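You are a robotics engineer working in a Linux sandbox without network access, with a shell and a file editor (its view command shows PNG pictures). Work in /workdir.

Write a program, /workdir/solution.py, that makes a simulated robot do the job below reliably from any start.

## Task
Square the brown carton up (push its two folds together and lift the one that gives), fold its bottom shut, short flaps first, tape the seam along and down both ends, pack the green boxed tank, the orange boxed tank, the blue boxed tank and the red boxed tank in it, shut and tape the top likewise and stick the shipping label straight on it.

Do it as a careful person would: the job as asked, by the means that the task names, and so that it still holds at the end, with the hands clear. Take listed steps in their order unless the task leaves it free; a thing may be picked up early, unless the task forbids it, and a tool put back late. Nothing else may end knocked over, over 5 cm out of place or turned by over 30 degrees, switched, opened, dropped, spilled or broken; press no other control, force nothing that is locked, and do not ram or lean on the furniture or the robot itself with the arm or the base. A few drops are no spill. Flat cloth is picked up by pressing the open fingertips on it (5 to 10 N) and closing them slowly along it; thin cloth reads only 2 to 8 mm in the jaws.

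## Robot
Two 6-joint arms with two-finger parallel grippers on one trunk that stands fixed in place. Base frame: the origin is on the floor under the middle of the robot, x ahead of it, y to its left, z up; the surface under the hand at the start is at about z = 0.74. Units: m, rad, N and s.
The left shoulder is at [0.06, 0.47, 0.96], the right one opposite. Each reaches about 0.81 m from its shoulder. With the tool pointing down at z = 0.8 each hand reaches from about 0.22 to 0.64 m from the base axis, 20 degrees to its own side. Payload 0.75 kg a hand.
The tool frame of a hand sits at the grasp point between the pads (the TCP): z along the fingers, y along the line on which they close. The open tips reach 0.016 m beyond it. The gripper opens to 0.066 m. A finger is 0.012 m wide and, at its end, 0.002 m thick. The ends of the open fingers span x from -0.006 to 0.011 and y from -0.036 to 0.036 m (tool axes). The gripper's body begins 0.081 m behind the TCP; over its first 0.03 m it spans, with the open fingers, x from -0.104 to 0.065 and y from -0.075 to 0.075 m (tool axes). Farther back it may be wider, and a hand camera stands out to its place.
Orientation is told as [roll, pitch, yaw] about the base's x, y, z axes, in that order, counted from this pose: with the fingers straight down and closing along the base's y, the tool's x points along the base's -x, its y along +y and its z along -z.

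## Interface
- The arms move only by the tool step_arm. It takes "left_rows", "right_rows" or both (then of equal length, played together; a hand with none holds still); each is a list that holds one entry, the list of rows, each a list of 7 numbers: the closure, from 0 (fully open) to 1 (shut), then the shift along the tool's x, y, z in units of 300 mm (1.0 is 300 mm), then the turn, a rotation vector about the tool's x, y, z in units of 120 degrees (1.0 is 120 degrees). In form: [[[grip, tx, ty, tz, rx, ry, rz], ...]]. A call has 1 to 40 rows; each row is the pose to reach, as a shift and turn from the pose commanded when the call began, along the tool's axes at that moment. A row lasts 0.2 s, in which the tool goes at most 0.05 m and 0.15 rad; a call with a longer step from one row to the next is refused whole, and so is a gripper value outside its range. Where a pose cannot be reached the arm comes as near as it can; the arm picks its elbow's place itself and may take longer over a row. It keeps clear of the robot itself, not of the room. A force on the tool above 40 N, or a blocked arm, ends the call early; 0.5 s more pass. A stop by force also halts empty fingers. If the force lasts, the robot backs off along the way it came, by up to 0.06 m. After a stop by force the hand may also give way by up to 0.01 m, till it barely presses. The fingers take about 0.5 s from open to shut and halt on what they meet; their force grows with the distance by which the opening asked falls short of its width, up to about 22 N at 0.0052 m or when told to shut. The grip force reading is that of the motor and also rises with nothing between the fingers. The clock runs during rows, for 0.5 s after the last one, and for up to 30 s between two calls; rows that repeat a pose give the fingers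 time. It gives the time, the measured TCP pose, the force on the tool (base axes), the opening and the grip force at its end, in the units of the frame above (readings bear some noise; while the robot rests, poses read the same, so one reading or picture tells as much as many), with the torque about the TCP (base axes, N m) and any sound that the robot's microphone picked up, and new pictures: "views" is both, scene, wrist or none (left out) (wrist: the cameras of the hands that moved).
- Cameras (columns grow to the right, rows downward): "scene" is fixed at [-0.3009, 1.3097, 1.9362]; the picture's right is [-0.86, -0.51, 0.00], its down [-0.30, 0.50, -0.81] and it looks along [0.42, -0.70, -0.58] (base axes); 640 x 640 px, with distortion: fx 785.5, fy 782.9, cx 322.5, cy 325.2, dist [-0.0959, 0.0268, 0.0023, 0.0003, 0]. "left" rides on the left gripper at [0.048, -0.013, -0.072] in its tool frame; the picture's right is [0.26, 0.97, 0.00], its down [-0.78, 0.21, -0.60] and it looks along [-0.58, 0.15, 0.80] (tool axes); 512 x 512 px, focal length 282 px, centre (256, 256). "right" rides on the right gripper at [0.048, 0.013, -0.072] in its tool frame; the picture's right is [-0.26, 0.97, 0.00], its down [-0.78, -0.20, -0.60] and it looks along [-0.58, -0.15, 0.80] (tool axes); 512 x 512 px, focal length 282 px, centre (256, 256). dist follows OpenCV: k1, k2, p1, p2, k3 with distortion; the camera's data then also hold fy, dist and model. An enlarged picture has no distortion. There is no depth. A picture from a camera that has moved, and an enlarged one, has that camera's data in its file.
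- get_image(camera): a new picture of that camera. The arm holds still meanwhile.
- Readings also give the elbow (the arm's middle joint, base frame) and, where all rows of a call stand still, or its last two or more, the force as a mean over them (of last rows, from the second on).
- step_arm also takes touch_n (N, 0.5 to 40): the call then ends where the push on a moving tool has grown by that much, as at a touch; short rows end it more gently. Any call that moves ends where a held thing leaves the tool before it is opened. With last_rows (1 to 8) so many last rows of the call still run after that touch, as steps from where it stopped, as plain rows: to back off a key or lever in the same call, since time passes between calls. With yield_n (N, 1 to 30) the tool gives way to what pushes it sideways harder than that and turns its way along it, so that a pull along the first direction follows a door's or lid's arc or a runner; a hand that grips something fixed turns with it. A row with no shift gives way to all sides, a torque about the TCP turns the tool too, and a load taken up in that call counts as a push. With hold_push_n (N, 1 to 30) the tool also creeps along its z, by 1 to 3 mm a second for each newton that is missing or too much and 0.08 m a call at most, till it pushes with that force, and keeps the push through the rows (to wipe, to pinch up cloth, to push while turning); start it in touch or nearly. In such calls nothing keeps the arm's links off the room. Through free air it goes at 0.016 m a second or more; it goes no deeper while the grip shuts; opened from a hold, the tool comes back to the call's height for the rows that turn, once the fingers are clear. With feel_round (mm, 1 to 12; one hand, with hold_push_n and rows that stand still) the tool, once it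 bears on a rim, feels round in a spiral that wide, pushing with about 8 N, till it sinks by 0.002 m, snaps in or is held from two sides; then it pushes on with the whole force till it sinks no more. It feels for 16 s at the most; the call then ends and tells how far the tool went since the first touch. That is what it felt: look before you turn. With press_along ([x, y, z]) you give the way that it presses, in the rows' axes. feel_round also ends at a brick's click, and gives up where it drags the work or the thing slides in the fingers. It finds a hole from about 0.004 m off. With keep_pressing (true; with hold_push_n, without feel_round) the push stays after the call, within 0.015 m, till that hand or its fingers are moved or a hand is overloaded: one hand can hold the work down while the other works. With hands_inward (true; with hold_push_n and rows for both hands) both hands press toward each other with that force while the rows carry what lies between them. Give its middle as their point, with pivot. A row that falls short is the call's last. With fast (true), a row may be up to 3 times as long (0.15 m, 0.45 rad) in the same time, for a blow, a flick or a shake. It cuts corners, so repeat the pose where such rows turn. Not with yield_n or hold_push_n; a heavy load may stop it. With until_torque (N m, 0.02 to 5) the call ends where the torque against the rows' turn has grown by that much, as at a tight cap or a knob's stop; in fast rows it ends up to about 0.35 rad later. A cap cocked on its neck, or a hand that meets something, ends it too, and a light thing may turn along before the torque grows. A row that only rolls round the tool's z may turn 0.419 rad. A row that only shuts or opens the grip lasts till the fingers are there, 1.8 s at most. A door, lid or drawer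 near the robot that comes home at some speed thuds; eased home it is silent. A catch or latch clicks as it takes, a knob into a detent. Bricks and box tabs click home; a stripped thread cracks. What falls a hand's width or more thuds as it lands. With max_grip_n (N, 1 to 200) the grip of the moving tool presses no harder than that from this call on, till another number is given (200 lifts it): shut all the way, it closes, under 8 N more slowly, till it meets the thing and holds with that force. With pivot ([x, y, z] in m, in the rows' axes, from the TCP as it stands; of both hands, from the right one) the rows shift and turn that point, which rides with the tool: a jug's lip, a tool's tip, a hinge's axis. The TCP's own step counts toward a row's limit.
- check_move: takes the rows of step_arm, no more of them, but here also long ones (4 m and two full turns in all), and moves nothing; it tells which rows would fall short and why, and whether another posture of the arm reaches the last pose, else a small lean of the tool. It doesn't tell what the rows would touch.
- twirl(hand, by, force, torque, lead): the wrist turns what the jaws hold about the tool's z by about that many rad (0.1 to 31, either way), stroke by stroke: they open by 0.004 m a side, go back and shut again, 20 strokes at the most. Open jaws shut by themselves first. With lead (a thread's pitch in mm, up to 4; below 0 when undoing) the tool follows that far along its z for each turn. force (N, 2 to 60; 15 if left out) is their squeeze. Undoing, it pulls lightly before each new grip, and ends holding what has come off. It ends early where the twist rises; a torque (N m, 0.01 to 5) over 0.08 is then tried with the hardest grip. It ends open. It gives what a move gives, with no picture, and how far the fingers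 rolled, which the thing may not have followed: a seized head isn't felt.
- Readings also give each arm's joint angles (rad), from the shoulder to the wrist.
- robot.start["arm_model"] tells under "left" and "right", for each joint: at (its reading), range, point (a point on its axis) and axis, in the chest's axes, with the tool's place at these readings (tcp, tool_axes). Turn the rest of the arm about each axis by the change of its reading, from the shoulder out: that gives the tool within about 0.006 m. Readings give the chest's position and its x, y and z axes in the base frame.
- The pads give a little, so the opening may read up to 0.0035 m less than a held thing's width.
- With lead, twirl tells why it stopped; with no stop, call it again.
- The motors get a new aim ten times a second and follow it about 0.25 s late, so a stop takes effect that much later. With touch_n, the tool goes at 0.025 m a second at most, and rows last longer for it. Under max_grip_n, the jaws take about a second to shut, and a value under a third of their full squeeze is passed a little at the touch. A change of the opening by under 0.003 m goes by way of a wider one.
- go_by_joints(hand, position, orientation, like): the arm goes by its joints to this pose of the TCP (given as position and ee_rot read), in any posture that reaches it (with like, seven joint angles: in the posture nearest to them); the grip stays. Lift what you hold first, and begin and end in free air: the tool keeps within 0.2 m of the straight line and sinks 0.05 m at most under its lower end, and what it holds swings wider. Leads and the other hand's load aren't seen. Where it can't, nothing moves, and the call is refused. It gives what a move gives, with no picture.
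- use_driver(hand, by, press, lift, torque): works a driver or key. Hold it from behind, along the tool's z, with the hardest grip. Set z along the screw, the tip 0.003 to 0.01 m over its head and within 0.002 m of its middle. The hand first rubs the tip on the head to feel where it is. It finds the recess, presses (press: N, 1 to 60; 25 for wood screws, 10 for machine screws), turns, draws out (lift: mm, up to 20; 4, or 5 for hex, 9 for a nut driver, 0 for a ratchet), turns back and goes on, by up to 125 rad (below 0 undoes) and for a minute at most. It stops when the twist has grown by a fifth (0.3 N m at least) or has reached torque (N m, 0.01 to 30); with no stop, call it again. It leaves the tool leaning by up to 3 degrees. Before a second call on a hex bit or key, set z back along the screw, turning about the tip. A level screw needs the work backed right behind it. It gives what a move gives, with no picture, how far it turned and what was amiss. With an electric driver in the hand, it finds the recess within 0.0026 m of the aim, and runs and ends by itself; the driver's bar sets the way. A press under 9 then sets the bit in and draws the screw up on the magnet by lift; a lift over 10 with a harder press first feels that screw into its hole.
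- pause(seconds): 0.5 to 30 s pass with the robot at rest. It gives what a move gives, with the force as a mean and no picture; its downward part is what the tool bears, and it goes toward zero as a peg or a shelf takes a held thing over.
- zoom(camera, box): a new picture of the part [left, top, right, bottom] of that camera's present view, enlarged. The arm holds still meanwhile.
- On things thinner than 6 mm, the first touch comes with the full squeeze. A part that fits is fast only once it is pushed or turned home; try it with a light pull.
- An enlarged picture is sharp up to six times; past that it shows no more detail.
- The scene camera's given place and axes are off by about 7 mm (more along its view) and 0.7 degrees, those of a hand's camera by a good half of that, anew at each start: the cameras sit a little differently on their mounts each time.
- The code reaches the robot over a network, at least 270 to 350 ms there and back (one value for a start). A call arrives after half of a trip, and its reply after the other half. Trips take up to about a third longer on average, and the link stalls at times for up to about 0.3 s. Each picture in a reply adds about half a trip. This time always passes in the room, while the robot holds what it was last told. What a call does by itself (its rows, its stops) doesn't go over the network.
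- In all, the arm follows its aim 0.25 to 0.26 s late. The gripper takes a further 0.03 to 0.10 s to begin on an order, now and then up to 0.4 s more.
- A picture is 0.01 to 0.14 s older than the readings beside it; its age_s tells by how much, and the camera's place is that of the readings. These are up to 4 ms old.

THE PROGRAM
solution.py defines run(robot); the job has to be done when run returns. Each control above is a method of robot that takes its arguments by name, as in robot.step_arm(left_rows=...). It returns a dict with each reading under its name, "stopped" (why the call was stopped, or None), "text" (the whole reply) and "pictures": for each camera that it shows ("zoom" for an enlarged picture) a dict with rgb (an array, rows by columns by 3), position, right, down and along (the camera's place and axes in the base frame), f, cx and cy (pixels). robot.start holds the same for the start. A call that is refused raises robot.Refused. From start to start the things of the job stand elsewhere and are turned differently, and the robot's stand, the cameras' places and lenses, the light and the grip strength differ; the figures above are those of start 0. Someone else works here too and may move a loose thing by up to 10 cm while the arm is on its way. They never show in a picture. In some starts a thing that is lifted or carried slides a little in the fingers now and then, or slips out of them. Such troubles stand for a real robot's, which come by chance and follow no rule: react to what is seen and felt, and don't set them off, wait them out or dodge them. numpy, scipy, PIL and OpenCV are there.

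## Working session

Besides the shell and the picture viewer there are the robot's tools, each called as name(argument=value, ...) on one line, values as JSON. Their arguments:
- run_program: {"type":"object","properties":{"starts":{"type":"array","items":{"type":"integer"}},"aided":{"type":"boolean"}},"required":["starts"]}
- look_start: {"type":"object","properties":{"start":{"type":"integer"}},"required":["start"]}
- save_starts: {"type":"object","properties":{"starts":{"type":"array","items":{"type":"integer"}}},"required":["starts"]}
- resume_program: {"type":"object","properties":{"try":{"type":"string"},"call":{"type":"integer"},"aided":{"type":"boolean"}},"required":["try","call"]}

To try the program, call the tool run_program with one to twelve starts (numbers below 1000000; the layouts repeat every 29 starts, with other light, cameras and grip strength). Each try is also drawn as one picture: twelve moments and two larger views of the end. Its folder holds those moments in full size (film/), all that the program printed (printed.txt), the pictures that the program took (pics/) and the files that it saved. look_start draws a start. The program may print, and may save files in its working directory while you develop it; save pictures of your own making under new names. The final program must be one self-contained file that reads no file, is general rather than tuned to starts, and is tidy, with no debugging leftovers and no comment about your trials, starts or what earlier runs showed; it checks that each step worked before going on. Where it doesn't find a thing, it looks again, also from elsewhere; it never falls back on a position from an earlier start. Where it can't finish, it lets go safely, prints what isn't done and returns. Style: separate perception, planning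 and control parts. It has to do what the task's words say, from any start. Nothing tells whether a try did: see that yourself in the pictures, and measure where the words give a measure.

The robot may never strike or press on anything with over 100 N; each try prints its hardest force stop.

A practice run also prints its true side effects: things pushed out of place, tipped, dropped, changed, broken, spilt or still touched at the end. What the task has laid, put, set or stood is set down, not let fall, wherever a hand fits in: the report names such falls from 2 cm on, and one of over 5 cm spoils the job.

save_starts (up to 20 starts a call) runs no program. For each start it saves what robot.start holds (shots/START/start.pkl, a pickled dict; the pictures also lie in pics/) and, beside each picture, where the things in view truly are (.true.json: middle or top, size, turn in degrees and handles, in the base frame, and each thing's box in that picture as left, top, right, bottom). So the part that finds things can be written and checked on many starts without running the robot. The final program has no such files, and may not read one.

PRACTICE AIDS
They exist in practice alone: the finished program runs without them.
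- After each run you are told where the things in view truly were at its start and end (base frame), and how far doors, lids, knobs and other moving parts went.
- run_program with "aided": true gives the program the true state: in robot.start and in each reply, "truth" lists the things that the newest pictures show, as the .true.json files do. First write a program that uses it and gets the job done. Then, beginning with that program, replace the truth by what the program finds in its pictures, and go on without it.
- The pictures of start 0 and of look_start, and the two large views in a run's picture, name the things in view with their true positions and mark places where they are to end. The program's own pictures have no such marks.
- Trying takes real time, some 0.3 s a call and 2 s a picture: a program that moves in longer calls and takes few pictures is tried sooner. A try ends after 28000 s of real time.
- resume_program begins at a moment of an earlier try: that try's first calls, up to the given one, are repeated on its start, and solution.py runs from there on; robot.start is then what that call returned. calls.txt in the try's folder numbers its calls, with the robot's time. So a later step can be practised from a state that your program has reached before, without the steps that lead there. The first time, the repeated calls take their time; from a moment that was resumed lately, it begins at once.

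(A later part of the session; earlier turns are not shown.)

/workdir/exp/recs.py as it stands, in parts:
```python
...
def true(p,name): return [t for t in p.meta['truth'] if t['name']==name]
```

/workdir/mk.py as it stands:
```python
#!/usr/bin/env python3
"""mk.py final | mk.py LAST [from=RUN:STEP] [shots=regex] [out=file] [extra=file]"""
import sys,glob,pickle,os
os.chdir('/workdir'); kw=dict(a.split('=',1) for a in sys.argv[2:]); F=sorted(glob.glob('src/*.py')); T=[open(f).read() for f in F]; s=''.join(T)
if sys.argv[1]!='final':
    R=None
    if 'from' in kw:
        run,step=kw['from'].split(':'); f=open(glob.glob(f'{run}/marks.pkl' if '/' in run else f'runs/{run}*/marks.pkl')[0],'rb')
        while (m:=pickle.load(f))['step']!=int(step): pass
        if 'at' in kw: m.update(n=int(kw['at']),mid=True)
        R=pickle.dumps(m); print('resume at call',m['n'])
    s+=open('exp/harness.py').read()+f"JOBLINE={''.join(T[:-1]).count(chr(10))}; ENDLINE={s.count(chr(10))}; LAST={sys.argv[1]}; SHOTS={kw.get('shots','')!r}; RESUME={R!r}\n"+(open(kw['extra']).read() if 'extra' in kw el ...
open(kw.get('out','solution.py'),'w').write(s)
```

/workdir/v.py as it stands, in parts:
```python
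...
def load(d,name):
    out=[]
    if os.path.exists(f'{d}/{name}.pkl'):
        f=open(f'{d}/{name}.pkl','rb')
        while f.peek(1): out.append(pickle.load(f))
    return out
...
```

```bash
cd /workdir && cat src/5_plans.py src/2_things.py
```

```text
# ======================================================================
# Planning: the hands' poses on the things (angles in degrees)
# ======================================================================

WORK_SPOT = (0.42, -0.04, 138)     # x, y and the seam's azimuth at which both hands reach all flaps
TURN_SPOT = (0.405, -0.05, 168)
PACK_SPOT = (0.425, -0.015, 175)
WORK_AREA_END = 0.14               # y up to which the carton needs the table
BERTHS = ((-0.082, -30), (0.082, 30), (-0.032, 0), (0.032, 0))    # y and roll with which the tanks are set down
AT_FOLDS = (0.135, -0.297)         # y just outside the folds of the flat carton
PARKED = {hand: forward(hand, np.array([10 * side, -20, 100, 0, 90, 0]) * DEG) for hand, side in SIDE.items()}


def spot(place, height):
    x, y, azimuth = place
    return pose((x, y, height), turn(EZ * (azimuth - 90) * DEG))


def best_of(plan, *choices):
    """The best plan over all combinations of choices; `plan` gives its merit first."""
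    return max((plan(*choice) for choice in product(*choices)), key=lambda option: option[0])[1:]


def paths(steps):
    """From a list of poses by hand to lists by hand."""
    return {hand: [step[hand] for step in steps] for hand in steps[0]}


def inward(to_left, force):
    return {hand: -side * force * to_left for hand, side in SIDE.items()}


def on_flat(frame, ys, zs, right_dip=80):
    """Both hands steep on the middle line of the lying carton, with the inner edges of their tips at these y and z."""
    return {"left": frame @ tip_at((0, ys[0], zs[0]), pointing(-90, 72, 180), 1),
            "right": frame @ tip_at((0, ys[1], zs[1]), pointing(90, right_dip), -1)}


def between_tips(frame, left, right):
    """The lying carton's frame once it has slid along with the fingertips at its folds."""
    left, right = apply(inverse(frame), [left, right])
    return frame @ pose(((left[0] + right[0]) / 2, left[1] - 0.137, 0))


def lifting_fold(frame, heights, angle, slack=0.0):
    """The left hand stops the lower fold while the right one has the other fold raised to this angle."""
    y, z = -0.118 - slack - 0.163 * cos(angle) - BOARD * sin(angle), 0.161 * sin(angle) - 0.004
    return on_flat(frame, (0.135, y), (heights[0], heights[1] + z), 76)


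def diagonal(angle):
    """Length of the line between the two folds of the carton opened so far, and its angle with a long wall."""
    along, across = LONG + SHORT * cos(angle), SHORT * sin(angle)
    return np.hypot(along, across), np.arctan2(across, along) / DEG


def cradles(frame, middle, angle, slope, dips, gaps, backs=(0, 0)):
    """Each hand has one fold between its open fingertips; the line between the folds has this middle and slope."""
    span, inner = diagonal(angle)
    tools = {}
    for (hand, side), dip, gap, back in zip(SIDE.items(), dips, gaps, backs):
        upper, lower = (angle - inner + slope, inner - slope)[::side]
        over, under = np.tan(min(89, upper + dip) * DEG), np.tan(max(0, lower - dip) * DEG)
        fold = middle + side * (span / 2 + BOARD + back) * np.array([0, cos(slope), -sin(slope)])
        rotation, depth = pointing(-90 * side, dip, -90 * side), gap / (over + under)
        upward = rotation[:, 1] * np.sign(rotation[2, 1])
        tools[hand] = frame @ tip_at(fold + depth * rotation[:, 2] + (gap / 2 - depth * under) * upward, rotation)
    return tools


def lying_cradles(frame, angle, backs=(0, 0)):
    span, inner = diagonal(angle)
    middle = np.array([0, 0.13 - span / 2 * cos(inner), 0.001 + span / 2 * sin(inner)])
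    return cradles(frame, middle, angle, inner, (max(58, 86 - angle), 70), (FULL_OPENING,) * 2, backs)


def rocked_cradles(frame, angle, dip, gaps):
    """The carton rests on its lower corner with both folds at one height."""
    return cradles(frame, np.array([0, -0.08, 0.008 + LONG * sin(diagonal(angle)[1])]), angle, 0, (dip, dip), gaps)


def rolled_cradles(middle, angle, roll, back=0.0):
    """The carton hangs by its folds, rolled about the line between them, which is the y axis of `middle`."""
    dips = 15 * cos(roll) + np.array([-0.6, 1]) * (angle / 2 - diagonal(angle)[1]) * sin(roll)
    tools = cradles(middle @ about(0 * EZ, roll * DEG * EY), 0 * EZ, angle, 0, dips, (FULL_OPENING,) * 2, (back, back))
    return {hand: tool @ about(TIP, -EY * 20 * DEG * sin(roll)) for hand, tool in tools.items()}


def roomy_place(frame, edge, blocks):
    """Where near its present place the flat carton leaves most room for the fingers at its folds."""
    rim = [(x, y, 0.003) for x in np.linspace(-0.13, 0.13, 9) for y in (0.128, 0.05, -0.288)]
    fingers = [apply(tool, corners[8::4]) for tool in on_flat(np.eye(4), AT_FOLDS, (0, 0)).values()
               for length in (0, 0.02, 0.04) for _, corners in finger_parts(FULL_OPENING, length)]
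    points = np.vstack([rim, *fingers])
    options = np.array([(x, frame[1, 3] + y, yaw) for x in np.arange(max(edge + 0.09, 0.4), 0.49, 0.01)
                        for y in np.arange(-0.08, 0.121, 0.005) for yaw in (-0.1, -0.05, 0, 0.05, 0.1)])
    places = [pose((x, y, TABLE), turn(yaw * EZ)) for x, y, yaw in options]
    gaps = gaps_to(np.vstack([apply(place, points) for place in places])[:, None], 0, blocks).min(axis=1).reshape(len(places), -1)
    lack = np.maximum(0.012 - gaps, 0)
    off_middle = np.abs(options - (0.44, np.clip(frame[1, 3], 0.02, 0.08), 0))
    cost = 8 * lack[:, :len(rim)].max(axis=1) + 0.1 * lack.sum(axis=1) + off_middle @ (0.05, 0.03, 0.04)
    return places[cost.argmin()]


def on_wall(frame, hold, out=0.0, rise=0.0):
    """Both fingertips on a wall of the standing carton; hold: the wall's azimuth, the hand's dip and its lean to the side."""
    azimuth, dip, lean = hold
    normal = heading(azimuth * DEG)
    rotation = turn(normal * lean * DEG) @ pointing(azimuth + 180, dip)
    return frame @ tip_at(normal * (OUTSIDE + out) + (0.008 + rise) * EZ, rotation, -1)


def plan_shift(start, end, blocks, flaps):
    """The two hands' holds on opposite walls with which the carton is best slid between two places."""
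    def one(hand, *hold):
        tools = [on_wall(blend(start, end, share), hold, out) for share, out in ((0, 0.02), (0, 0), (0.5, 0), (1, 0), (1, 0.02))]
        return (min(comfort(hand, tools), 10 * clearance(hand, tools, FULL_OPENING, blocks), 0.15) - 0.001 * (abs(hold[2]) - hold[1])
                + 3 * min(clearance(hand, tools[:2], FULL_OPENING, flaps), 0.004)), hold

    def both(azimuth):
        merits, holds = zip(*(max(one(hand, azimuth + 90 - 90 * side, dip, lean) for dip in (20, 32, 44) for lean in range(-60, 61, 20))
                              for hand, side in SIDE.items()))
        return min(merits), *holds
    return dict(zip(HANDS, best_of(both, (0, 90))))


def on_short_flaps(rim, angle, lift=0.0):
    """The fingertips on the two short flaps, bent so far. The right hand comes from the side where its flap faces away."""
    tools = {}
    for hand, side in SIDE.items():
        radius, rotation, off = np.interp(angle, (45, 126), (0.055, 0.046)), pointing(-90 * side, 48), 0.0055 + lift
        if faces_away(rim) and side < 0:
            radius, rotation = 0.056, pointing(0, np.interp(angle, (0, 85), (62, 78)))
        place = (0.002, side * (LONG / 2 - radius * sin(angle) + off * cos(angle)), radius * cos(angle) + off * sin(angle))
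        tools[hand] = rim @ tip_at(place, rotation)
    return tools


def faces_away(rim):
    return rim[0, 1] < -0.3


def over_seam(rim, x, z, dip=78):
    """The right hand steep over the middle of the carton."""
    return rim @ tip_at((x, 0, z), pointing(0, dip))


def by_long_flap(hand, rim, x, z, dip):
    """A hand reaching in flat over the long wall on its own side."""
    side = SIDE[hand]
    return rim @ tip_at((side * x, 0.05 if side > 0 else -0.02, z), pointing(190 if side > 0 else 22, dip, 180), -1)


def on_long_edge(hand, rim, angle, lift=0.0):
    """The underside of the shut fingers bears on the edge of a long flap that is bent so far."""
    return by_long_flap(hand, rim, 0.062 - 0.074 * sin(angle), np.interp(angle, (10, 40, 50), (0.001, 0.001, 0.0065))
                        + 0.081 * cos(angle) + lift, np.interp(angle, (0, 40, 90), (6, 10, 21)))


def onto_long_edge(hand, rim, angle):
    """The way from outside onto the edge of a long flap that stands at this angle, and on till it leans in."""
    x, z = 0.061 - 0.074 * sin(angle), 0.013 + 0.081 * cos(angle)
    return ([by_long_flap(hand, rim, x + 0.05, 0.1, 10), by_long_flap(hand, rim, x, z, 6)]
            + [on_long_edge(hand, rim, bend) for bend in np.linspace(angle + 7, max(angle + 7, 16), 4)])


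def on_long_face(rim, angle, lift=0.0):
    """The left fingertips on the face of their long flap."""
    off = 0.004 + lift
    return by_long_flap("left", rim, SHORT / 2 - 0.05 * sin(angle) + off * cos(angle), 0.0035 + 0.05 * cos(angle) + off * sin(angle), 32)


def holding_down(top, x, y, z, dip=60, azimuth=-90):
    """The left fingertips on the shut carton."""
    return top @ tip_at((x, y, z), pointing(azimuth, dip), 1)


def gun_rotation(azimuth, handle):
    """The upright gun, set to run along an azimuth with its handle so far above that direction."""
    ahead = heading(azimuth * DEG)
    return axes(np.cross(EZ, ahead), x=-(cos(handle) * ahead + sin(handle) * EZ))


def gun_on(top, y, z, handle):
    """The gun with its roller in the plane of the seam."""
    rotation = gun_rotation(90, handle)
    return top @ pose((0, y, z) - rotation @ ROLLER, rotation)


def gun_raising(lying, swivel):
    """Poses of the gun as it is swivelled, tipped and rolled upright, its nose on the table, so that it doesn't sag in the jaws."""
    hull = np.vstack([drum(ROLLER, ROLLER_RADIUS, (-0.029, 0.027)), drum(ROLL, ROLL_RADIUS, (-0.026, 0.025)),
                      box((-0.041, -0.034, -0.029), (0, 0.021, -0.027))])
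    swivelled = shifted(lying @ about(ROLLER, swivel * DEG * EZ), 0.012 * EY)
    tipped, upright = swivelled @ about(GUN_NECK, 14 * DEG * EY), pose(rotation=gun_rotation(180, 80))
    poses = [swivelled]
    for share in np.linspace(0, 1, 11):
        rotation = blend(tipped, upright, share)[:3, :3]
        frame = pose(apply(swivelled, GUN_NECK) - rotation @ GUN_NECK + share * np.array([0.6 - lying[0, 3], 0.06, 0]) / 2, rotation)
        frame[2, 3] += TABLE + 0.001 - apply(frame, hull)[:, 2].min() + 0.2 * max(0, share - 0.65)
        poses.append(frame)
    return poses


def plan_gun_grasp(lying):
    """The grip, the hand's way down to the handle and the gun's way up, such that the wrist can follow."""
    def plan(dip, cant, skew, swivel):
        grip, raising = tip_at(GUN_NECK, pointing(0, dip, 180)), gun_raising(lying, skew + swivel)
        tool = lying @ about(GUN_NECK * (1, 1, 0), np.array([cant, 0, skew]) * DEG) @ grip
        descent = [shifted(tool, 0.055 * EZ), tool]
        ease = comfort("right", descent + [frame @ grip for frame in raising])
        return min(ease, 0.1) - np.abs([dip - 56, cant, skew, swivel]) @ (0.002, 0.004, 0.003, 0.0005), grip, descent, raising
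    return best_of(plan, (56, 60, 52), (0, -4, 4), (0, -6, -12, -18), (0, -12))


def tank_grip(lean=28, skew=0):
    """The tool in a tank's frame: leaning along it, so that the hand fits between the long flaps."""
    return tip_at((0.027, 0, TANK[2] / 2 - 0.016), pointing(skew, 90 - lean))


def plan_tank_grasp(tank, blocks):
    """The tank's frame, turned the way in which the left hand takes it best, and the grip."""
    def merit(frame, lean, skew):
        tools = [shifted(frame @ tank_grip(lean, skew), z * EZ) for z in (0.07, 0)]
        return (min(comfort("left", tools), 0.2) + 10 * min(clearance("left", tools, FULL_OPENING, blocks), 0.005)
                - 0.006 * (abs(lean - 28) + abs(skew)))
    options = [(tank @ pose(rotation=turn(half * np.pi * EZ)), lean, skew)
               for half in (0, 1) for lean in (28, 22, 34) for skew in (0, -8, 8, -15, 15)]
    frame, lean, skew = max(options, key=lambda option: merit(*option))
    return frame @ tank_grip(lean, skew), tank_grip(lean)


def plan_set_down(grip, near, bare, blocks):
    """The nearest place left of the work area where the held tank has bare table and the hand has room; else `near`."""
    places = [pose((x, y, near[2, 3]), turn(yaw * DEG * EZ))
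              for x in np.arange(0.3, 0.62, 0.02) for y in np.arange(WORK_AREA_END + 0.08, 0.48, 0.02) for yaw in range(0, 360, 30)]
    footprint = np.array([(x, y, -TANK[2] / 2) for x in np.linspace(-0.065, 0.065, 9) for y in np.linspace(-0.045, 0.045, 7)])
    for place in sorted(places, key=lambda place: np.dot(apart(place, near), (1, 0.04))):
        tools = [shifted(place @ grip, z * EZ) for z in (0.07, 0)]
        if (bare(apply(place, footprint)).all() and gaps_to(apply(place, footprint)[None], 0, blocks).min() > 0
                and comfort("left", tools) > 0.2 and clearance("left", tools, FULL_OPENING, blocks) > 0.004):
            return place
    return near


def inside_long_flaps(carton, xs, z):
    """The shut fingers of both hands behind their long flaps, so far from the seam and so high over the hinges."""
    return {hand: carton @ tip_at((side * x, 0, LONG_HINGE + z), pointing(90 + 90 * side, 70, 180))
            for (hand, side), x in zip(SIDE.items(), xs)}


def way_into(carton, grip, y, roll):
    """The left hand's way down to stand a tank across the carton. Near its ends the hand is rolled toward the middle."""
    tools = []
    for height, inset, dip in ((0.205, 0.035, 50), (0.11, 0.025, 62), (0.052, 0.025, 62), (-0.001, 0, 62)):
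        tool = tip_at((-0.04, 0, 0), turn(roll * DEG * EX) @ pointing(180, dip))
        corners = apply(tool @ inverse(grip), box(-TANK / 2, TANK / 2))
        offset = 0, y - inset * np.sign(roll) - corners[:, 1].mean(), height - SHORT_HINGE - corners[:, 2].min()
        tools.append(carton @ shifted(tool, offset))
    return tools


def pinch(label, x, z, pitch, swing):
    """The right jaws at the free end of a label, one over the other."""
    return label @ pose((x, 0, z), turn(EY * pitch * DEG)) @ tip_at(np.zeros(3), pointing(swing, 0, -90))


def label_place(top):
    return top @ pose((-0.0415, 0, 0), turn(EZ * 90 * DEG))


def plan_pinch(label, place, blocks):
    """The swing and pitch with which the right hand both takes the label and lays it best."""
    def merit(swing, pitch):
        taking = [pinch(label, x, z, pitch, swing) for x, z in ((-0.075, 0), (-0.045, 0), (-0.06, 0.1))]
        laying = [pinch(place, -0.04, z, tilt, swing) for z, tilt in ((0.09, 15), (0.007, 28))]
        return (min(comfort("right", taking), comfort("right", laying), 0.2) - 0.004 * (pitch - 25) - 0.001 * abs(swing + 35)
                + 10 * min(clearance("right", taking[:2], 0.016, blocks), 0.008))
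    return max(((swing, pitch) for swing in range(-65, 11, 10) for pitch in (25, 30, 35, 40)), key=lambda option: merit(*option))


# ======================================================================
# The things of the job, as lists of (paint, corners of a convex part)
# ======================================================================

TABLE = 0.74
LONG, SHORT, FLAP, BOARD = 0.25, 0.16, 0.08, 0.003    # the carton's inner sides, its flaps, its thickness
LONG_HINGE, SHORT_HINGE = 0.0505, 0.047               # from the middle of the walls
OUTSIDE = np.array([SHORT / 2, LONG / 2, LONG_HINGE]) + BOARD    # half the size of the shut carton
TANK = np.array([0.115, 0.052, 0.042])
TANK_MASS = 0.05
TANK_PAINTS = ("green", "orange", "blue", "red")
LABEL = np.array([0.114, 0.076])
LABEL_HEIGHT = 0.075                                  # on its feeder
GUN_HEIGHT = 0.029                                    # of its middle, as it lies
ROLL, ROLL_RADIUS = np.array([0.031, 0.009, 0]), 0.0535
ROLLER, ROLLER_RADIUS = np.array([0.141, -0.05, 0]), 0.012
GUN_NECK = np.array([-0.04, -0.0185, -0.013])         # where the fingertips hold the handle
GUN_MASS, GUN_CENTRE = 0.33, np.array([0.02, -0.01, 0])
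EXTENTS = {"gun": [((-0.04, -0.065, -0.03), (0.155, 0.063, 0.028)), ((-0.155, -0.03, -0.03), (-0.03, -0.007, 0.015))],
           "label": [((-0.057, -0.06, -0.075), (0.086, 0.06, 0.002))], **dict.fromkeys(TANK_PAINTS, [(-TANK / 2, TANK / 2)])}
GUN_SPHERES = np.array([[0.031, 0.009, 0, 0.06], [0.137, -0.043, 0, 0.032], [0.095, -0.025, 0, 0.035],
                        [-0.09, -0.018, 0, 0.02], [-0.135, -0.018, 0, 0.02]])
TANK_SPHERES = np.array([[x, 0, 0, 0.037] for x in (-0.038, 0, 0.038)])
LABEL_SPHERES = np.array([[-0.025, 0, 0, 0.045], [0.025, 0, -0.015, 0.05]])


def box(low, high):
    return np.array([[x, y, z] for x in (low[0], high[0]) for y in (low[1], high[1]) for z in (low[2], high[2])], float)


def drum(centre, radius, heights):
    return np.array([centre + radius * heading(angle) + z * EZ for angle in np.arange(32) * np.pi / 16 for z in heights])


def carton_parts(form):
    """The carton about its middle: y along the seam, z up its tube.

    form: the skew of the short walls, then the angles of the upper and of the lower flaps, each in the
    order +x, +y, -x, -y; a flap is open at 0 and shut at a right angle.
    """
    across, parts = heading(form[0]), []
    sides = [(across * SHORT / 2, EY, LONG, LONG_HINGE), (EY * LONG / 2, -across, SHORT, SHORT_HINGE)]
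    sides += [(-middle, -along, length, hinge) for middle, along, length, hinge in sides]
    for k, (middle, along, length, hinge) in enumerate(sides):
        wall = pose(middle, axes(EZ, y=along))
        parts.append(apply(wall, box((0, -length / 2, -hinge), (BOARD, length / 2, hinge))))
        for end, angle in ((1, form[1 + k]), (-1, form[5 + k])):
            flap = box((0, BOARD - length / 2, 0), (BOARD, length / 2 - BOARD, end * FLAP))
            parts.append(apply(wall @ pose(end * hinge * EZ, turn(-end * angle * EY)), flap))
    return [("card", corners) for corners in parts]


def lying_parts(form):
    """The carton on a long wall, opened by the angle form[0]: x along its tube, y to the lower fold, z up."""
    middle = SHORT / 2 * np.array([0, -np.cos(form[0]), np.sin(form[0])]) + BOARD * EZ
    frame = pose(middle, axes(EX, x=EZ))
    return [(paint, apply(frame, corners)) for paint, corners in carton_parts(np.r_[90 * DEG - form[0], np.zeros(8)])]


def tank_parts(paint):
    """The model of a boxed tank's upper face, about the middle of the box."""
    return lambda form: [(paint, box(TANK * (-0.5, -0.5, 0.5), TANK / 2))]


def gun_parts(form):
    """The tape gun: x from the handle to the roller, z along the roller."""
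    handle = np.vstack([box((-0.1535, -0.0295 + cut, -0.011 - cut), (-0.031, -0.0075 - cut, 0.011 + cut)) for cut in (0, 0.004)])
    return [("plastic", handle), ("tape", drum(ROLL, ROLL_RADIUS, (-0.024, 0.024))), ("plastic", drum(ROLL, 0.0365, (0.025,)))]


def held_gun_parts(form):
    """The gun about its neck, with the tape that runs down to the roller."""
    band = np.vstack([drum(ROLLER, ROLLER_RADIUS, (-0.024, 0.024)), drum(ROLL - ROLL_RADIUS * EY, 0, (-0.024, 0.024))[:2]])
    return [(paint, corners - GUN_NECK) for paint, corners in gun_parts(form)[:2] + [("tape", band)]]


def label_parts(form):
    """The label about its middle: x away from its free end, z out of its face."""
    return [("white", box((*-LABEL / 2, 0), (*LABEL / 2, 0)))]


def feeder_parts(form):
    """The label with the rim of its feeder."""
    rims = [((-0.025, side * 0.042, 0), (0.08, side * 0.055, 0)) for side in (-1, 1)] + [((0.062, -0.05, 0), (0.08, 0.05, 0))]
    return label_parts(form) + [("feeder", box(*rim)) for rim in rims]


def finger_parts(opening, length):
    """So much of both fingers' ends, in the tool frame."""
    tip = box((-0.0016, -0.0006, 0.0169), (0.0083, 0.0004, 0.0169))
    root = tip + length * box((-0.338, 0.088, -1), (0.208, 0.413, -1))
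    return [("dark", (np.vstack([tip, root]) + EY * opening / 2) * (1, side, 1)) for side in (-1, 1)]


def flat_parts(form):
    """The upper face of the flat carton."""
    parts = [corners for _, corners in lying_parts([2 * DEG])]
    return [("lit card", corners[4:]) for corners in parts[:3] + parts[9:]]
```

```bash
cd /workdir && cat sim/layouts.json | head -c 1500; echo; cat sim/fake.py | head -150; cat two.sh; cat loc.py | head -60
```

```text
{"0": {"room": [0.0, 0.0], "carton": [[0.44, 0.07, 0.742], -90.0], "label": [[0.555, -0.45, 0.815], -90.0], "gun": [[0.459, -0.316, 0.769], 2.0], "tanks": {"green": [[0.35, 0.275, 0.761], 3.0], "orange": [[0.32, 0.394, 0.761], 75.0], "blue": [[0.482, 0.33, 0.761], 173.0], "red": [[0.459, 0.461, 0.761], 29.0]}, "q": {"left": [0.482, -0.176, 0.0, 1.721, 0.0, 1.618, 0.48], "right": [1.121, 0.822, 0.0, 0.281, 0.002, 2.061, 1.114]}}, "1": {"room": [0.05, -0.05], "carton": [[0.43, 0.015, 0.742], -75.0], "label": [[0.602, -0.51, 0.815], -105.0], "gun": [[0.583, -0.36, 0.769], -3.0], "tanks": {"green": [[0.417, 0.205, 0.761], 3.0], "orange": [[0.393, 0.326, 0.761], 123.0], "blue": [[0.58, 0.212, 0.761], -79.0], "red": [[0.534, 0.356, 0.761], 113.0]}, "q": {"left": [0.564, 0.25, 0.0, 1.41, -0.002, 1.503, 0.56], "right": [0.956, 0.513, 0.0, 1.124, -0.002, 1.529, 0.949]}}, "2": {"room": [0.05, 0.0], "carton": [[0.462, 0.034, 0.742], -101.0], "label": [[0.596, -0.482, 0.815], -89.0], "gun": [[0.613, -0.293, 0.769], -6.0], "tanks": {"green": [[0.369, 0.257, 0.761], -93.0], "orange": [[0.403, 0.398, 0.761], -126.0], "blue": [[0.48, 0.229, 0.761], -20.0], "red": [[0.527, 0.382, 0.761], 98.0]}, "q": {"left": [0.52, -0.091, 0.0, 1.625, 0.0, 1.628, 0.518], "right": [1.087, 0.483, 0.0, 0.942, 0.002, 1.738, 1.079]}}, "3": {"room": [0.057, -0.011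], "carton": [[0.441, 0.073, 0.742], -78.0], "label": [[0.721, -0.443, 0.815], -100.0], "gun": [[0.517, -0.274, 0.769], -3.0], "tanks": {"green": [[0.407
# perception replaced by the replica's state (executed in the solution's namespace)
_rng=np.random.default_rng(SIM.seed)
def _level(p,yaw,z,n=1): return pose((*(np.array(p[:2])+n*_rng.normal(0,.0012,2)),z),turn(EZ*(yaw+n*_rng.normal(0,.006))))
def locate(model,near,pictures,form=(),**k):
    T={t['id']:t for t in SIM.truth()}; form=np.array(form,float)
    if model is lying_parts:
        P=T['carton']['pose']; F=_level(P[:3,3],yaw_of(P)+np.pi/2,TABLE); form=np.array([T['left']['now']*DEG])
    elif model is carton_parts:
        A=SIM.body('front'); mid=(np.array(T['left']['centre'])+T['right']['centre'])/2
        if abs(A[2,2])<.95: return Sighting(near,form,0,0,None)
        yaw=yaw_of(near)+wrap(yaw_of(A)-np.pi/2-yaw_of(near),np.pi); F=_level(mid,yaw,near[2,3]); form[0]=wrap(yaw_of(SIM.body('left'))-yaw,np.pi)
        for n in SIM.flaps:
            p=apply(inverse(F),T[n]['pivot']); form[(1 if p[2]>0 else 5)+int(round(np.arctan2(p[1],p[0])/np.pi*2))%4]=T[n]['now']*DEG
    elif model is gun_parts: P=T['gun']['pose']; F=_level(P[:3,3],yaw_of(P),TABLE+GUN_HEIGHT)
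    elif model is label_parts: P=T['label']['pose']; F=_level(P[:3,3],yaw_of(P)+np.pi/2,TABLE+LABEL_HEIGHT)
    else: P=T[model(())[0][0]]['pose']; F=_level(P[:3,3],yaw_of(near)+wrap(yaw_of(P)-yaw_of(near),np.pi),TABLE+TANK[2]/2)
    if model in(lying_parts,carton_parts): log('seen',f'{SIM.d.time:.0f}s',mm(F[:2,3]),round(yaw_of(F)/DEG+90*(model is carton_parts)),(form/DEG).round().astype(int))
    return Sighting(F,form,1,100,None)
def _survey(b):
    for h in HANDS: b.rig[h].recalibrate(SIM.err[h],CAMERA_MOUNT[h])
    b.park('right','left'); b.edge=.245+SIM.L['room'][0]; b.obstacles={}
    b.note_carton(locate(lying_parts,np.eye(4),[]).frame,flat_parts(()))
    for n,m in [(p,tank_parts(p)) for p in TANK_PAINTS]+[('gun',gun_parts),('label',label_parts)]: b.note(n,locate(m,np.eye(4),[]).frame)
STEPS=((STEPS[0][0],_survey),)+STEPS[1:]
Rig.picture=lambda s,h:None
_run_tape=run_tape
def run_tape(*a,**k): r=_run_tape(*a,**k); SIM.tape(); return r
untaped_spots=lambda *a:0
bare_table=lambda pictures,P:(P[:,1]<.52+SIM.L['room'][1])&(P[:,0]>.245+SIM.L['room'][0])
def fit(model,frame,*a,**k): return Sighting(frame,(),1,100,None)
folds_held=lambda *a:True
_log=log
def log(*a): _log(*a,*[f'{SIM.d.time:.0f}s']*(a[0] in('STEP','FAIL')))


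Rig.squeeze=lambda s,*a:False
_lift=lift_fold
def lift_fold(b,frame,force):
    G=[g for g in range(SIM.m.ngeom) if SIM.m.geom(g).name.startswith('carton')]; a=SIM.m.jnt_qposadr[SIM.m.body('front').jntadr[0]]; q=SIM.d.qpos[a:a+7].copy(); SIM.d.qpos[a]+=5; keep=SIM.d.qpos[a+7:a+18].copy()
    _lift(b,frame,force); SIM.d.qpos[a:a+18]=np.r_[q,keep]; SIM.d.qpos[a:a+3]-=.016*frame[:3,1]; SIM.d.qvel=0; th=22*DEG
    for n in('w0','w1','w2'): SIM.d.joint(n).qpos=th
    SIM.m.qpos_spring[SIM.creases[0]]=th+(.085*np.cos(th)-.05)/SIM.P['kwall']; SIM.wait(.5)

TIGHT={}
_rows=Arm.rows_for
def rows_for(s,tools,push):
    R=_rows(s,tools,push); w=caller().split(':')[-1]
    for q,_,_ in R:
        room=np.minimum(q-JOINT_LOW,JOINT_HIGH-q)/DEG
        for k,v,lim in [('s',abs(q[4])/DEG,12),('far',room[2] if q[2]<1 else 99,20)]+[(f'q{j+1}',room[j],8) for j in(0,1,3,4,5)]:
            if v<lim: TIGHT[w,s.hand[0],k]=min(v,TIGHT.get((w,s.hand[0],k),99))
    return R
Arm.rows_for=rows_for
#!/bin/bash
# two.sh A B [args]: two local layouts side by side
a=$1; b=$2; shift 2
(./loc.py $a "$@" > /tmp/la.txt 2>&1 & ./loc.py $b "$@" > /tmp/lb.txt 2>&1; wait); cat /tmp/la.txt; echo ======; cat /tmp/lb.txt
#!/usr/bin/env python3
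"""loc.py [layout] [key=value..]: run /tmp/s.py on the local replica (folder /tmp/L<layout>); t=1,2,3 draws those times; v=az,el,span"""
import sys,os,time,traceback,pickle; sys.path.insert(0,'/workdir/sim')
os.environ['OMP_NUM_THREADS']=os.environ['OPENBLAS_NUM_THREADS']='1'
import replica,numpy as np
kw=dict(a.split('=') for a in sys.argv[1:] if '=' in a); pos=[a for a in sys.argv[1:] if '=' not in a]
times=kw.pop('t',None); views=kw.pop('v','20,35,0.8'); cols=int(kw.pop('cols',4)); px=int(kw.pop('n',330)); quiet=kw.pop('q',None); src=kw.pop('src','/tmp/s.py'); at=eval(kw.pop('c','(.42,0,.86)'))
d=f'/tmp/L{pos[0]}'+kw.pop('d',''); os.makedirs(d,exist_ok=True); os.chdir(d)
r=replica.Robot(int(pos[0]),**{k:eval(v) for k,v in kw.items()}); t0=time.time()
if 'show' in pos: r.frames=pickle.load(open('frames.pkl','rb'))
else:
    S={'LOCAL':True,'SIM':r}; exec(compile(open(src).read(),src,'exec'),S); exec(compile(open('/workdir/sim/fake.py').read(),'fake','exec'),S)
    if S['RESUME']: r.restore(pickle.loads(S['RESUME'])['sim'])
    try: S['run'](r)
    except Exception: traceback.print_exc(limit=-3)
    print(*[l.strip() for l in open('log.txt')][-int(quiet or 200):],sep=' | ')
    print('TIGHT',*[f'{a}{b}.{c}={v:.0f}' for (a,b,c),v in S['TIGHT'].items()]); r.report(); print(f'sim {r.d.time:.0f}s wall {time.time()-t0:.0f}s'); pickle.dump(r.frames,open('frames.pkl','wb'))
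if times:
    T=np.linspace(*eval(times.replace(':',','))) if ':' in times else eval('['+times+']')
    r.film(T,cols,px,views=[dict(zip(('az','el','span'),eval(v)),at=at) for v in views.split('/')])
```

```bash
cd /workdir && python3 - <<'E'
import json
L=json.load(open('sim/layouts.json'))
print(L.keys())
L['10']={"room":[.10,-.10],"carton":[[.444,-.12,.742],-80],"label":[[.66,-.533,.815],-85],"gun":[[.428,-.48,.769],3],
"tanks":{"green":[[.363,.107,.761],116],"orange":[[.339,.251,.761],113],"blue":[[.51,.085,.761],-20],"red":[[.501,.21,.761],-116]},"q":L['1']['q']}
json.dump(L,open('sim/layouts.json','w'))
E
ls shots; ./mk.py 8 out=/tmp/s.py; time ./two.sh 10 0
```

```text
dict_keys(['0', '1', '2', '3', '4', '5', '6', '7', '8', '9'])
0
1
2
3
4
5
6
7
8
9
STEP 0 call 0 0s | seen 9s [444 -120] 10 [2] | STEP 1 call 4 9s | seen 73s [441 -53] 1 [2] | seen 107s [441 -68] 1 [22] | seen 142s [442 -65] 73 [4 0 0 0 0 0 0 0 0] | STEP 2 call 63 142s | seen 165s [442 -66] 73 [0 0 89 0 91 0 0 0 0] | seen 183s [433 -54] 106 [0 0 89 0 91 0 0 0 0] | seen 203s [419 -39] 138 [0 0 89 0 90 0 0 0 0] | STEP 3 call 110 256s | seen 265s [415 -41] 140 [-1 70 90 68 91 0 0 0 0] | seen 391s [419 -46] 140 [2 90 90 90 90 0 0 0 0] | STEP 4 call 164 391s | seen 396s [421 -48] 140 [2 90 90 90 90 0 0 0 0] | seen 415s [403 -50] 169 [0 90 90 90 90 0 0 0 0] | STEP 5 call 186 442s | seen 451s [419 -14] 175 [2 0 0 0 0 90 90 90 90] | seen 491s [416 -14] 175 [2 -33 0 -34 0 90 90 90 90] | FAIL 210 Trouble('there is no free way for the left hand') pack:509 take_tank:448 travel:42 travel:1230 507s
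TIGHT 303r.s=11 331r.s=11 333r.s=11
CONTACTS left.finger0~tank.green@20.7-501.0 left.finger1~tank.green@20.7-500.8 left.finger0~tank.blue@40.9-47.8 left.finger1~tank.blue@40.9-47.8 tank.blue~tank.red@46.0-507.2 left.cam~tank.blue@46.9-47.8 left.finger1~table@83.4-85.0 right.finger1~table@83.5-85.0 left.finger0~table@93.5-114.6 carton.front-bottom~right.cam@214.5-222.2 carton~gun.roller@300.1-351.1 carton~gun.plate2@306.3-306.9 carton~gun.roll@354.1-356.1 carton~tank.green@500.0-507.2
MOVED carton 64 gun 8 green 201 orange 866619395 blue 139
sim 507s wall 59s
======
STEP 0 call 0 0s | seen 9s [440 70] 0 [2] | STEP 1 call 4 9s | seen 15s [442 69] 0 [2] | seen 48s [441 54] 0 [22] | seen 84s [380 -66] 72 [4 0 0 0 0 0 0 0 0] | STEP 2 call 36 84s | seen 106s [380 -67] 72 [-1 0 90 0 91 0 0 0 0] | seen 125s [402 -53] 106 [-1 0 90 0 91 0 0 0 0] | seen 145s [417 -40] 139 [-1 0 90 0 91 0 0 0 0] | STEP 3 call 83 197s | seen 207s [415 -45] 140 [-1 70 90 68 92 0 0 0 0] | FAIL 109 Trouble('the force on the tool passed its limit') tape_seam:389 run_tape:27 run_tape:370 move:1248 play:1284 262s
TIGHT ?r.far=10
CONTACTS left.finger1~table@25.6-27.2 feeder~gun.roller@25.7-222.3 right.finger1~table@25.7-29.8 left.finger0~table@35.0-55.9 carton.front-bottom~right.cam@154.8-163.5 carton~gun.roller@240.4-261.8 carton~gun.plate2@246.5-247.0
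MOVED carton 233 gun 398
sim 262s wall 31s
real	0m59.461s
user	1m30.625s
sys	0m0.459s
```

save_starts(starts=[12,13,14,15,16,17,18])

```text
shots/12: start.pkl, pics/000_scene.true.json, pics/000_right.true.json, pics/000_left.true.json
shots/13: start.pkl, pics/000_scene.true.json, pics/000_right.true.json, pics/000_left.true.json
shots/14: start.pkl, pics/000_scene.true.json, pics/000_right.true.json, pics/000_left.true.json
shots/15: start.pkl, pics/000_scene.true.json, pics/000_right.true.json, pics/000_left.true.json
shots/16: start.pkl, pics/000_scene.true.json, pics/000_right.true.json, pics/000_left.true.json
shots/17: start.pkl, pics/000_scene.true.json, pics/000_right.true.json, pics/000_left.true.json
shots/18: start.pkl, pics/000_scene.true.json, pics/000_right.true.json, pics/000_left.true.json
```

```bash
cd /workdir && python3 - <<'E'
import json,glob
for n in range(12,19):
    T={}
    for f in glob.glob(f'shots/{n}/pics/*.true.json'):
        J=json.load(open(f))
        for t in (J if isinstance(J,list) else J.get('things',J.get('truth',[]))):
            T[t.get('name',t.get('id'))]=t
    if n==12: print(list(T.keys())); print(list(T.values())[0])
E
python3 -c "
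import json
L=json.load(open('/workdir/sim/layouts.json'))
for k,v in L.items(): print(k,v['room'],v['carton'],v['gun'],v['label'],[ (round(a[0][0],2),round(a[0][1],2),a[1]) for a in v['tanks'].values()])
"
```

```text
['brown carton', 'boxed tank', 'brown carton inside', 'shipping label', 'brown carton back bottom flap', 'brown carton front bottom flap', 'brown carton left bottom flap', 'brown carton back wall', 'brown carton left wall', 'brown carton back top flap', 'spray mask', 'brown carton front top flap', 'brown carton left top flap']
{'name': 'brown carton', 'centre': [0.504, 0.06, 0.742], 'size': [0.25, 0.101, 0.004], 'yaw': -94.0, 'tilt': 0, 'foot_top_z': [0.74, 0.743], 'box': [80, 129, 89, 175]}
0 [0.0, 0.0] [[0.44, 0.07, 0.742], -90.0] [[0.459, -0.316, 0.769], 2.0] [[0.555, -0.45, 0.815], -90.0] [(0.35, 0.28, 3.0), (0.32, 0.39, 75.0), (0.48, 0.33, 173.0), (0.46, 0.46, 29.0)]
1 [0.05, -0.05] [[0.43, 0.015, 0.742], -75.0] [[0.583, -0.36, 0.769], -3.0] [[0.602, -0.51, 0.815], -105.0] [(0.42, 0.2, 3.0), (0.39, 0.33, 123.0), (0.58, 0.21, -79.0), (0.53, 0.36, 113.0)]
2 [0.05, 0.0] [[0.462, 0.034, 0.742], -101.0] [[0.613, -0.293, 0.769], -6.0] [[0.596, -0.482, 0.815], -89.0] [(0.37, 0.26, -93.0), (0.4, 0.4, -126.0), (0.48, 0.23, -20.0), (0.53, 0.38, 98.0)]
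3 [0.057, -0.011] [[0.441, 0.073, 0.742], -78.0] [[0.517, -0.274, 0.769], -3.0] [[0.721, -0.443, 0.815], -100.0] [(0.41, 0.26, 3.0), (0.39, 0.4, -83.0), (0.56, 0.28, 2.0), (0.5, 0.41, -58.0)]
4 [0.05, -0.1] [[0.49, -0.03, 0.742], -90.0] [[0.509, -0.416, 0.769], 2.0] [[0.605, -0.55, 0.815], -90.0] [(0.44, 0.18, -2.0), (0.37, 0.33, 84.0), (0.55, 0.27, 2.0), (0.48, 0.37, 4.0)]
5 [0.0, 0.0] [[0.362, 0.092, 0.742], -88.0] [[0.509, -0.311, 0.769], -3.0] [[0.473, -0.457, 0.815], -103.0] [(0.36, 0.29, -15.0), (0.35, 0.44, 13.0), (0.51, 0.27, -9.0), (0.49, 0.42, 113.0)]
6 [0.05, 0.0] [[0.49, 0.07, 0.742], -90.0] [[0.509, -0.316, 0.769], 2.0] [[0.605, -0.45, 0.815], -90.0] [(0.37, 0.35, -15.0), (0.49, 0.45, -168.0), (0.52, 0.26, -34.0), (0.55, 0.37, 2.0)]
7 [0.0, 0.0] [[0.44, 0.07, 0.742], -90.0] [[0.459, -0.316, 0.769], 2.0] [[0.555, -0.45, 0.815], -90.0] [(0.35, 0.28, 3.0), (0.3, 0.42, 118.0), (0.5, 0.28, -3.0), (0.5, 0.37, 2.0)]
8 [0.1, -0.05] [[0.447, 0.01, 0.742], -87.0] [[0.654, -0.337, 0.769], 12.0] [[0.677, -0.507, 0.815], -104.0] [(0.43, 0.23, 111.0), (0.41, 0.37, 93.0), (0.56, 0.23, 20.0), (0.51, 0.36, -92.0)]
9 [0.0, 0.0] [[0.44, 0.07, 0.742], -90.0] [[0.459, -0.316, 0.769], 2] [[0.555, -0.45, 0.815], -90.0] [(0.35, 0.28, 3.0), (0.35, 0.37, -2.0), (0.5, 0.28, -3.0), (0.49, 0.43, 137.0)]
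10 [0.1, -0.1] [[0.444, -0.12, 0.742], -80] [[0.428, -0.48, 0.769], 3] [[0.66, -0.533, 0.815], -85] [(0.36, 0.11, 116), (0.34, 0.25, 113), (0.51, 0.09, -20), (0.5, 0.21, -116)]
```

```bash
cd /workdir && python3 - <<'E'
import json,glob
for n in range(12,19):
    T={}
    for f in sorted(glob.glob(f'shots/{n}/pics/*.true.json')):
        J=json.load(open(f))
        for t in (J if isinstance(J,list) else J.get('things',J.get('truth',[]))):
            T[t['name'],tuple(t.get('centre',t.get('top',[])))]=t
    print(n,[(k[0][:6],k[1][:2],t.get('yaw')) for k,t in T.items() if k[0] in('brown carton','boxed tank','shipping label') or 'gun' in k[0] or 'dispenser' in k[0]])
E
./loc.py 10 show t=20:60:8 v=200,50,0.7 'c=(.45,.2,.8)' >/dev/null; cp /tmp/L10/*.png /tmp/ 2>/dev/null; ls /tmp/L10; grep -n "def film" -A12 sim/replica.py | tail -5
```

```text
12 [('brown ', (0.504, 0.06), -94.0), ('boxed ', (0.418, 0.271), 143.0), ('boxed ', (0.49, 0.406), 14.0), ('boxed ', (0.569, 0.293), -171.0), ('boxed ', (0.632, 0.414), 84.0), ('shippi', (0.655, -0.45), -90.0)]
13 [('brown ', (0.423, -0.003), -87.0), ('boxed ', (0.368, 0.202), 86.0), ('boxed ', (0.347, 0.344), 31.0), ('boxed ', (0.499, 0.198), 163.0), ('boxed ', (0.463, 0.34), -90.0), ('shippi', (0.466, -0.521), -85.0)]
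14 [('brown ', (0.359, 0.076), -89.0), ('boxed ', (0.346, 0.295), 71.0), ('boxed ', (0.351, 0.457), 101.0), ('boxed ', (0.47, 0.277), 11.0), ('boxed ', (0.517, 0.433), -92.0), ('shippi', (0.613, -0.47), -94.0), ('red ta', (0.467, -0.315), 1.0)]
15 [('brown ', (0.465, -0.041), -91.0), ('boxed ', (0.406, 0.229), 169.0), ('boxed ', (0.364, 0.344), 10.0), ('boxed ', (0.547, 0.175), -3.0), ('boxed ', (0.512, 0.34), -6.0), ('shippi', (0.605, -0.55), -90.0)]
16 [('brown ', (0.358, 0.056), -76.0), ('boxed ', (0.357, 0.273), -12.0), ('boxed ', (0.366, 0.408), 89.0), ('boxed ', (0.498, 0.264), 5.0), ('boxed ', (0.497, 0.388), -107.0), ('shippi', (0.592, -0.463), -100.0)]
17 [('brown ', (0.388, 0.067), -97.0), ('boxed ', (0.338, 0.277), -7.0), ('boxed ', (0.332, 0.389), 172.0), ('boxed ', (0.479, 0.264), -25.0), ('boxed ', (0.476, 0.402), 106.0), ('shippi', (0.599, -0.458), -85.0)]
18 [('brown ', (0.413, -0.104), -71.0), ('boxed ', (0.314, 0.117), 139.0), ('boxed ', (0.35, 0.261), -52.0), ('boxed ', (0.487, 0.116), 8.0), ('boxed ', (0.5, 0.227), -97.0), ('shippi', (0.54, -0.617), -83.0), ('red ta', (0.453, -0.442), -5.0)]
cams.pkl
felt.txt
frames.pkl
log.txt
marks.pkl
meta.pkl
rec.pkl
seen.pkl
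202:    def film(s,times,cols=4,n=360,out='/tmp/m.png',views=({},)):
203-        ims=[s.draw(t,n=n,**v) for v in views for t in times]
204-        while len(ims)%cols: ims.append(0*ims[0])
205-        cv2.imwrite(out,np.vstack([np.hstack(ims[i:i+cols]) for i in range(0,len(ims),cols)]))
```

```bash
cd /workdir && cat src/4_travel.py
```

```text
# ======================================================================
# Planning: free travel
# ======================================================================

TRAVEL_MARGIN = 0.025
NO_SPHERES = np.full((1, 3), 9.0), 0
TRAVEL_WEIGHT = np.array([0.5, 0.5, 0.4, 0.15, 0.2, 0.1])   # m that the hand's parts go for each rad


def block(low, high, frame=np.eye(4)):
    """An obstacle: the box between two corners given in a frame."""
    return inverse(frame @ pose(np.add(low, high) / 2)), np.abs(np.subtract(high, low)) / 2


def block_of(corners):
    """The obstacle that a placed box is."""
    sides = corners[[4, 2, 1]] - corners[0]
    lengths = np.linalg.norm(sides, axis=1)
    return inverse(pose(corners.mean(axis=0), sides.T / lengths)), lengths / 2


def hand_spheres(hand, opening):
    """Spheres (x, y, z, radius in the tool frame) that cover a hand."""
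    fingers = [(0.002, side * (opening / 2 + out), z, radius) for side in (-1, 1)
               for out, z, radius in ((0.002, 0.008, 0.01), (0.007, -0.015, 0.016), (0.012, -0.048, 0.028))]
    rail = [(0, y, -0.084, 0.026) for y in (-0.055, -0.02, 0.02, 0.055)]
    camera = (0.053, 0.015 if hand == "right" else -0.015, -0.08, 0.02)
    return np.array(fingers + rail + [camera, (0, 0, -0.135, 0.044), (-0.08, 0, -0.115, 0.038), (0, 0, -0.195, 0.046)])


def arm_spheres(hand, qs, on_tool):
    """Centres of the spheres that cover an arm, for each row of joint angles, and their radii."""
    position, rotation, joints = np.tile(SHOULDER[hand], (len(qs), 1)), np.eye(3), []
    for angles, axis, link in zip(np.transpose(qs), JOINT_AXIS, LINK):
        rotation = rotation @ Rotation.from_rotvec(np.outer(angles, axis)).as_matrix()
        position = position + rotation @ link
        joints.append(position)
    forearm = np.linspace(joints[1], joints[2], 6, endpoint=False, axis=1)
    tool = position[:, None] + on_tool[:, :3] @ rotation.transpose(0, 2, 1)
    return np.concatenate([forearm, tool], axis=1), np.r_[np.full(6, 0.04), on_tool[:, 3]]


def gaps_to(centres, radii, blocks, spheres=NO_SPHERES):
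    """For each placing of an arm, its distance from each block and from a cluster of spheres."""
    gaps = [np.linalg.norm(np.maximum(np.abs(apply(back, centres)) - half, 0), axis=2) for back, half in blocks]
    gaps.append((cdist(centres.reshape(-1, 3), spheres[0]) - spheres[1]).min(axis=1).reshape(centres.shape[:2]))
    return (np.array(gaps) - radii).min(axis=2).T


def joint_line(a, b, step):
    return np.linspace(a, b, int(np.linalg.norm((b - a) * TRAVEL_WEIGHT) / step) + 2)


def joint_path(hand, corners):
    return [forward(hand, q) for a, b in zip(corners, corners[1:]) for q in joint_line(a, b, 0.015)[1:]]


def plan_travel(start, end, gaps):
    """Corners of a short path in joint space along which `gaps` stay wide, or None."""
    ends = np.array([start, end])
    at_ends = gaps(ends)

    def free(qs):
        away = cdist(qs * TRAVEL_WEIGHT, ends * TRAVEL_WEIGHT)
        needed = np.minimum((at_ends - 0.004 + 0.15 * away[:, :, None]).min(axis=1), TRAVEL_MARGIN)
        return (gaps(qs) >= needed).all(axis=1)

    def joined(a, b):
        return free(joint_line(a, b, 0.015)).all()

    if joined(start, end):
        return ends
    random = np.random.default_rng(0)
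    for spread in (0.1, 0.15, 0.25):
        nodes = start + random.choice([0, 0.25, 0.5, 0.75, 1], (250, 1)) * (end - start)
        nodes += random.normal(size=nodes.shape) * random.uniform(0, spread, (250, 1)) / np.maximum(TRAVEL_WEIGHT, 0.25)
        nodes = np.clip(nodes, JOINT_LOW + 0.1, JOINT_HIGH - 0.1)
        nodes = nodes[free(nodes) & (nodes[:, 4] >= min(0.3, *ends[:, 4]))]
        firsts = np.array([start] + [node for node in nodes if joined(start, node)])
        seconds = np.array([end] + [node for node in nodes if joined(node, end)])
        a, b = firsts * TRAVEL_WEIGHT, seconds * TRAVEL_WEIGHT
        lengths = cdist(a, a[:1]) + cdist(a, b) + cdist(b[:1], b)
        order = np.argsort(lengths, axis=None)
        for pair in order[np.unique(np.geomspace(1, len(order), 600).astype(int)) - 1]:
            first, second = firsts[pair // len(b)], seconds[pair % len(b)]
            if joined(first, second):
                return tighten([start, first, second, end], joined)
    return None


def tighten(corners, joined):
    """Pull a path taut, as far as its corners stay joined."""
    for _ in range(2):
        corners = corners[:1] + [q for a, b in zip(corners, corners[1:]) for q in ((a + b) / 2, b)]
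        for share in (1, 0.5, 1, 0.5, 0.25, 0.5):
            for k in range(1, len(corners) - 1):
                moved = corners[k] + share * ((corners[k - 1] + corners[k + 1]) / 2 - corners[k])
                if joined(corners[k - 1], moved) and joined(moved, corners[k + 1]):
                    corners[k] = moved
    return corners


def furniture(edge):
    """What the arms keep out of: the table that begins at `edge`, the robot's stand, the wall and the leaning leaflet."""
    return [block((0.1, -1, 0.6), (1, 1, TABLE)), block((-0.2, -0.38, 0.6), (0.19, 0.38, 0.83)),
            block((edge + 0.555, -1, 0.6), (1, 1, 1.6)), block((edge + 0.345, -0.05, TABLE), (1, 0.6, 0.8)),
            block((edge + 0.38, -0.05, TABLE), (1, 0.6, 0.9)), block((edge + 0.43, -0.05, TABLE), (1, 0.6, 1.005))]


def comfort(hand, tools):
    """How far (rad) a path stays from the joints' ends, from full stretch and from a straight wrist."""
    trail, room = follow(hand, postures(hand, tools[0])[0][0], list(tools))
    return min(room, min(q[4] for q in trail) - 0.1)


def clearance(hand, tools, opening, blocks, beside=NO_SPHERES):
    qs = [postures(hand, tool)[0][0] for tool in tools]
    return gaps_to(*arm_spheres(hand, qs, hand_spheres(hand, opening)), blocks, beside).min()


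def vantage(hand, target, view, blocks, beside):
    """A tool pose from which the hand's camera sees a target, about as wished: azimuth, dip, distance and spin."""
    mount, random = CAMERA_MOUNT[hand], np.random.default_rng(0)
    for k in range(400):
        azimuth, dip, distance, spin = view + random.normal(size=4) * (20, 8, 0.04, 25) * k / 100
        rotation = pointing(azimuth, dip, spin) @ axes(mount[:3, :3] @ (0, -0.35, 1), x=EX).T
        tool = pose(target - distance * heading(azimuth * DEG, dip * DEG) - rotation @ mount[:3, 3], rotation)
        if comfort(hand, [tool]) > 0.15 and clearance(hand, [tool], FULL_OPENING, blocks, beside) > 0.025:
            return tool
    return None
```

View /tmp/m.png

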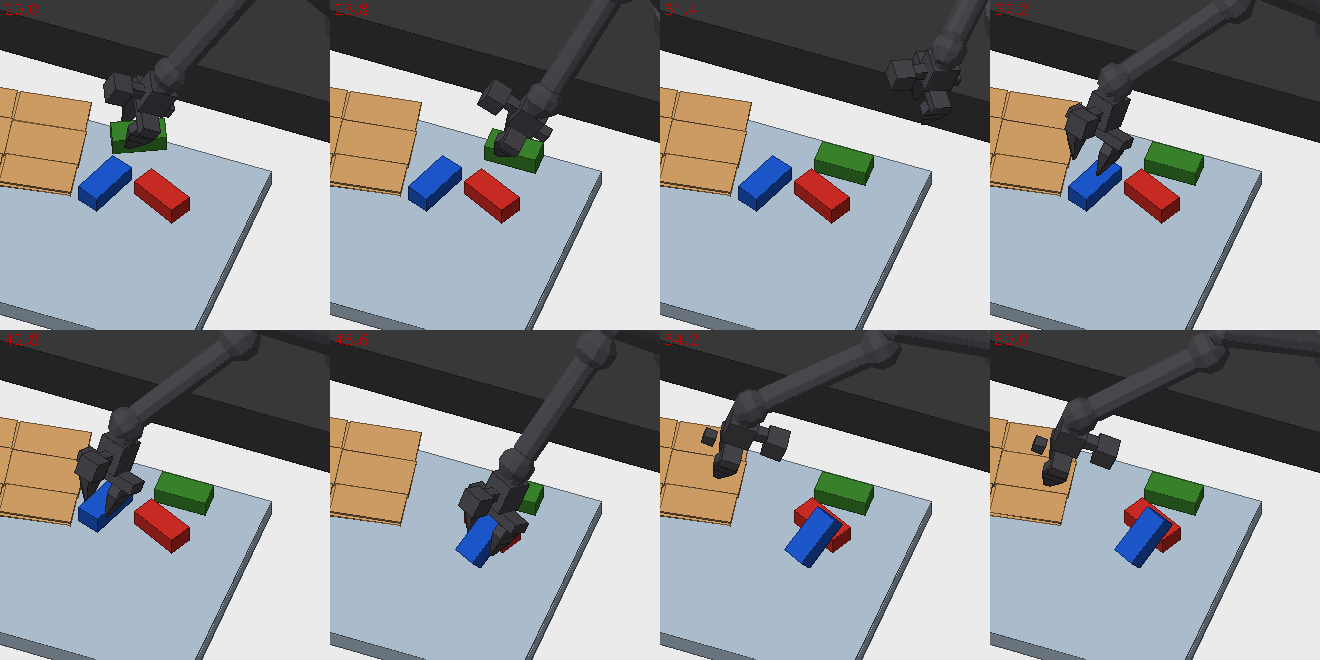

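```bash
cd /workdir && ls runs/056_start10 runs/056_start10/film | head -40; python3 -c "
import cv2,numpy as np,glob
a=cv2.imread(sorted(glob.glob('runs/056_start10/pics/*scene.png'))[0]) if glob.glob('runs/056_start10/pics/*scene.png') else cv2.resize(cv2.imread(sorted(glob.glob('runs/056_start10/film/*'))[0]),(640,640))
b=cv2.imread('shots/18/pics/000_scene.png')
cv2.imwrite('/tmp/m.png',np.hstack([a,b]))"; ./v.py log 056:10 | cut -c1-900
```

```text
runs/056_start10:
calls.txt
cams.pkl
felt.txt
film
film.png
log.txt
marks.pkl
meta.pkl
pics
printed.txt
rec.pkl
seen.pkl
solution.py

runs/056_start10/film:
00_0s.png
01_15s.png
02_36s.png
03_46s.png
04_57s.png
05_79s.png
06_96s.png
07_115s.png
08_130s.png
09_146s.png
10_174s.png
11_194s.png
10 | S0@0 | S1@41 | FAIL 94 Trouble("a hand can't reach where it has to go") square_up:214 lift_fold:145 move:1201 play:1232
```

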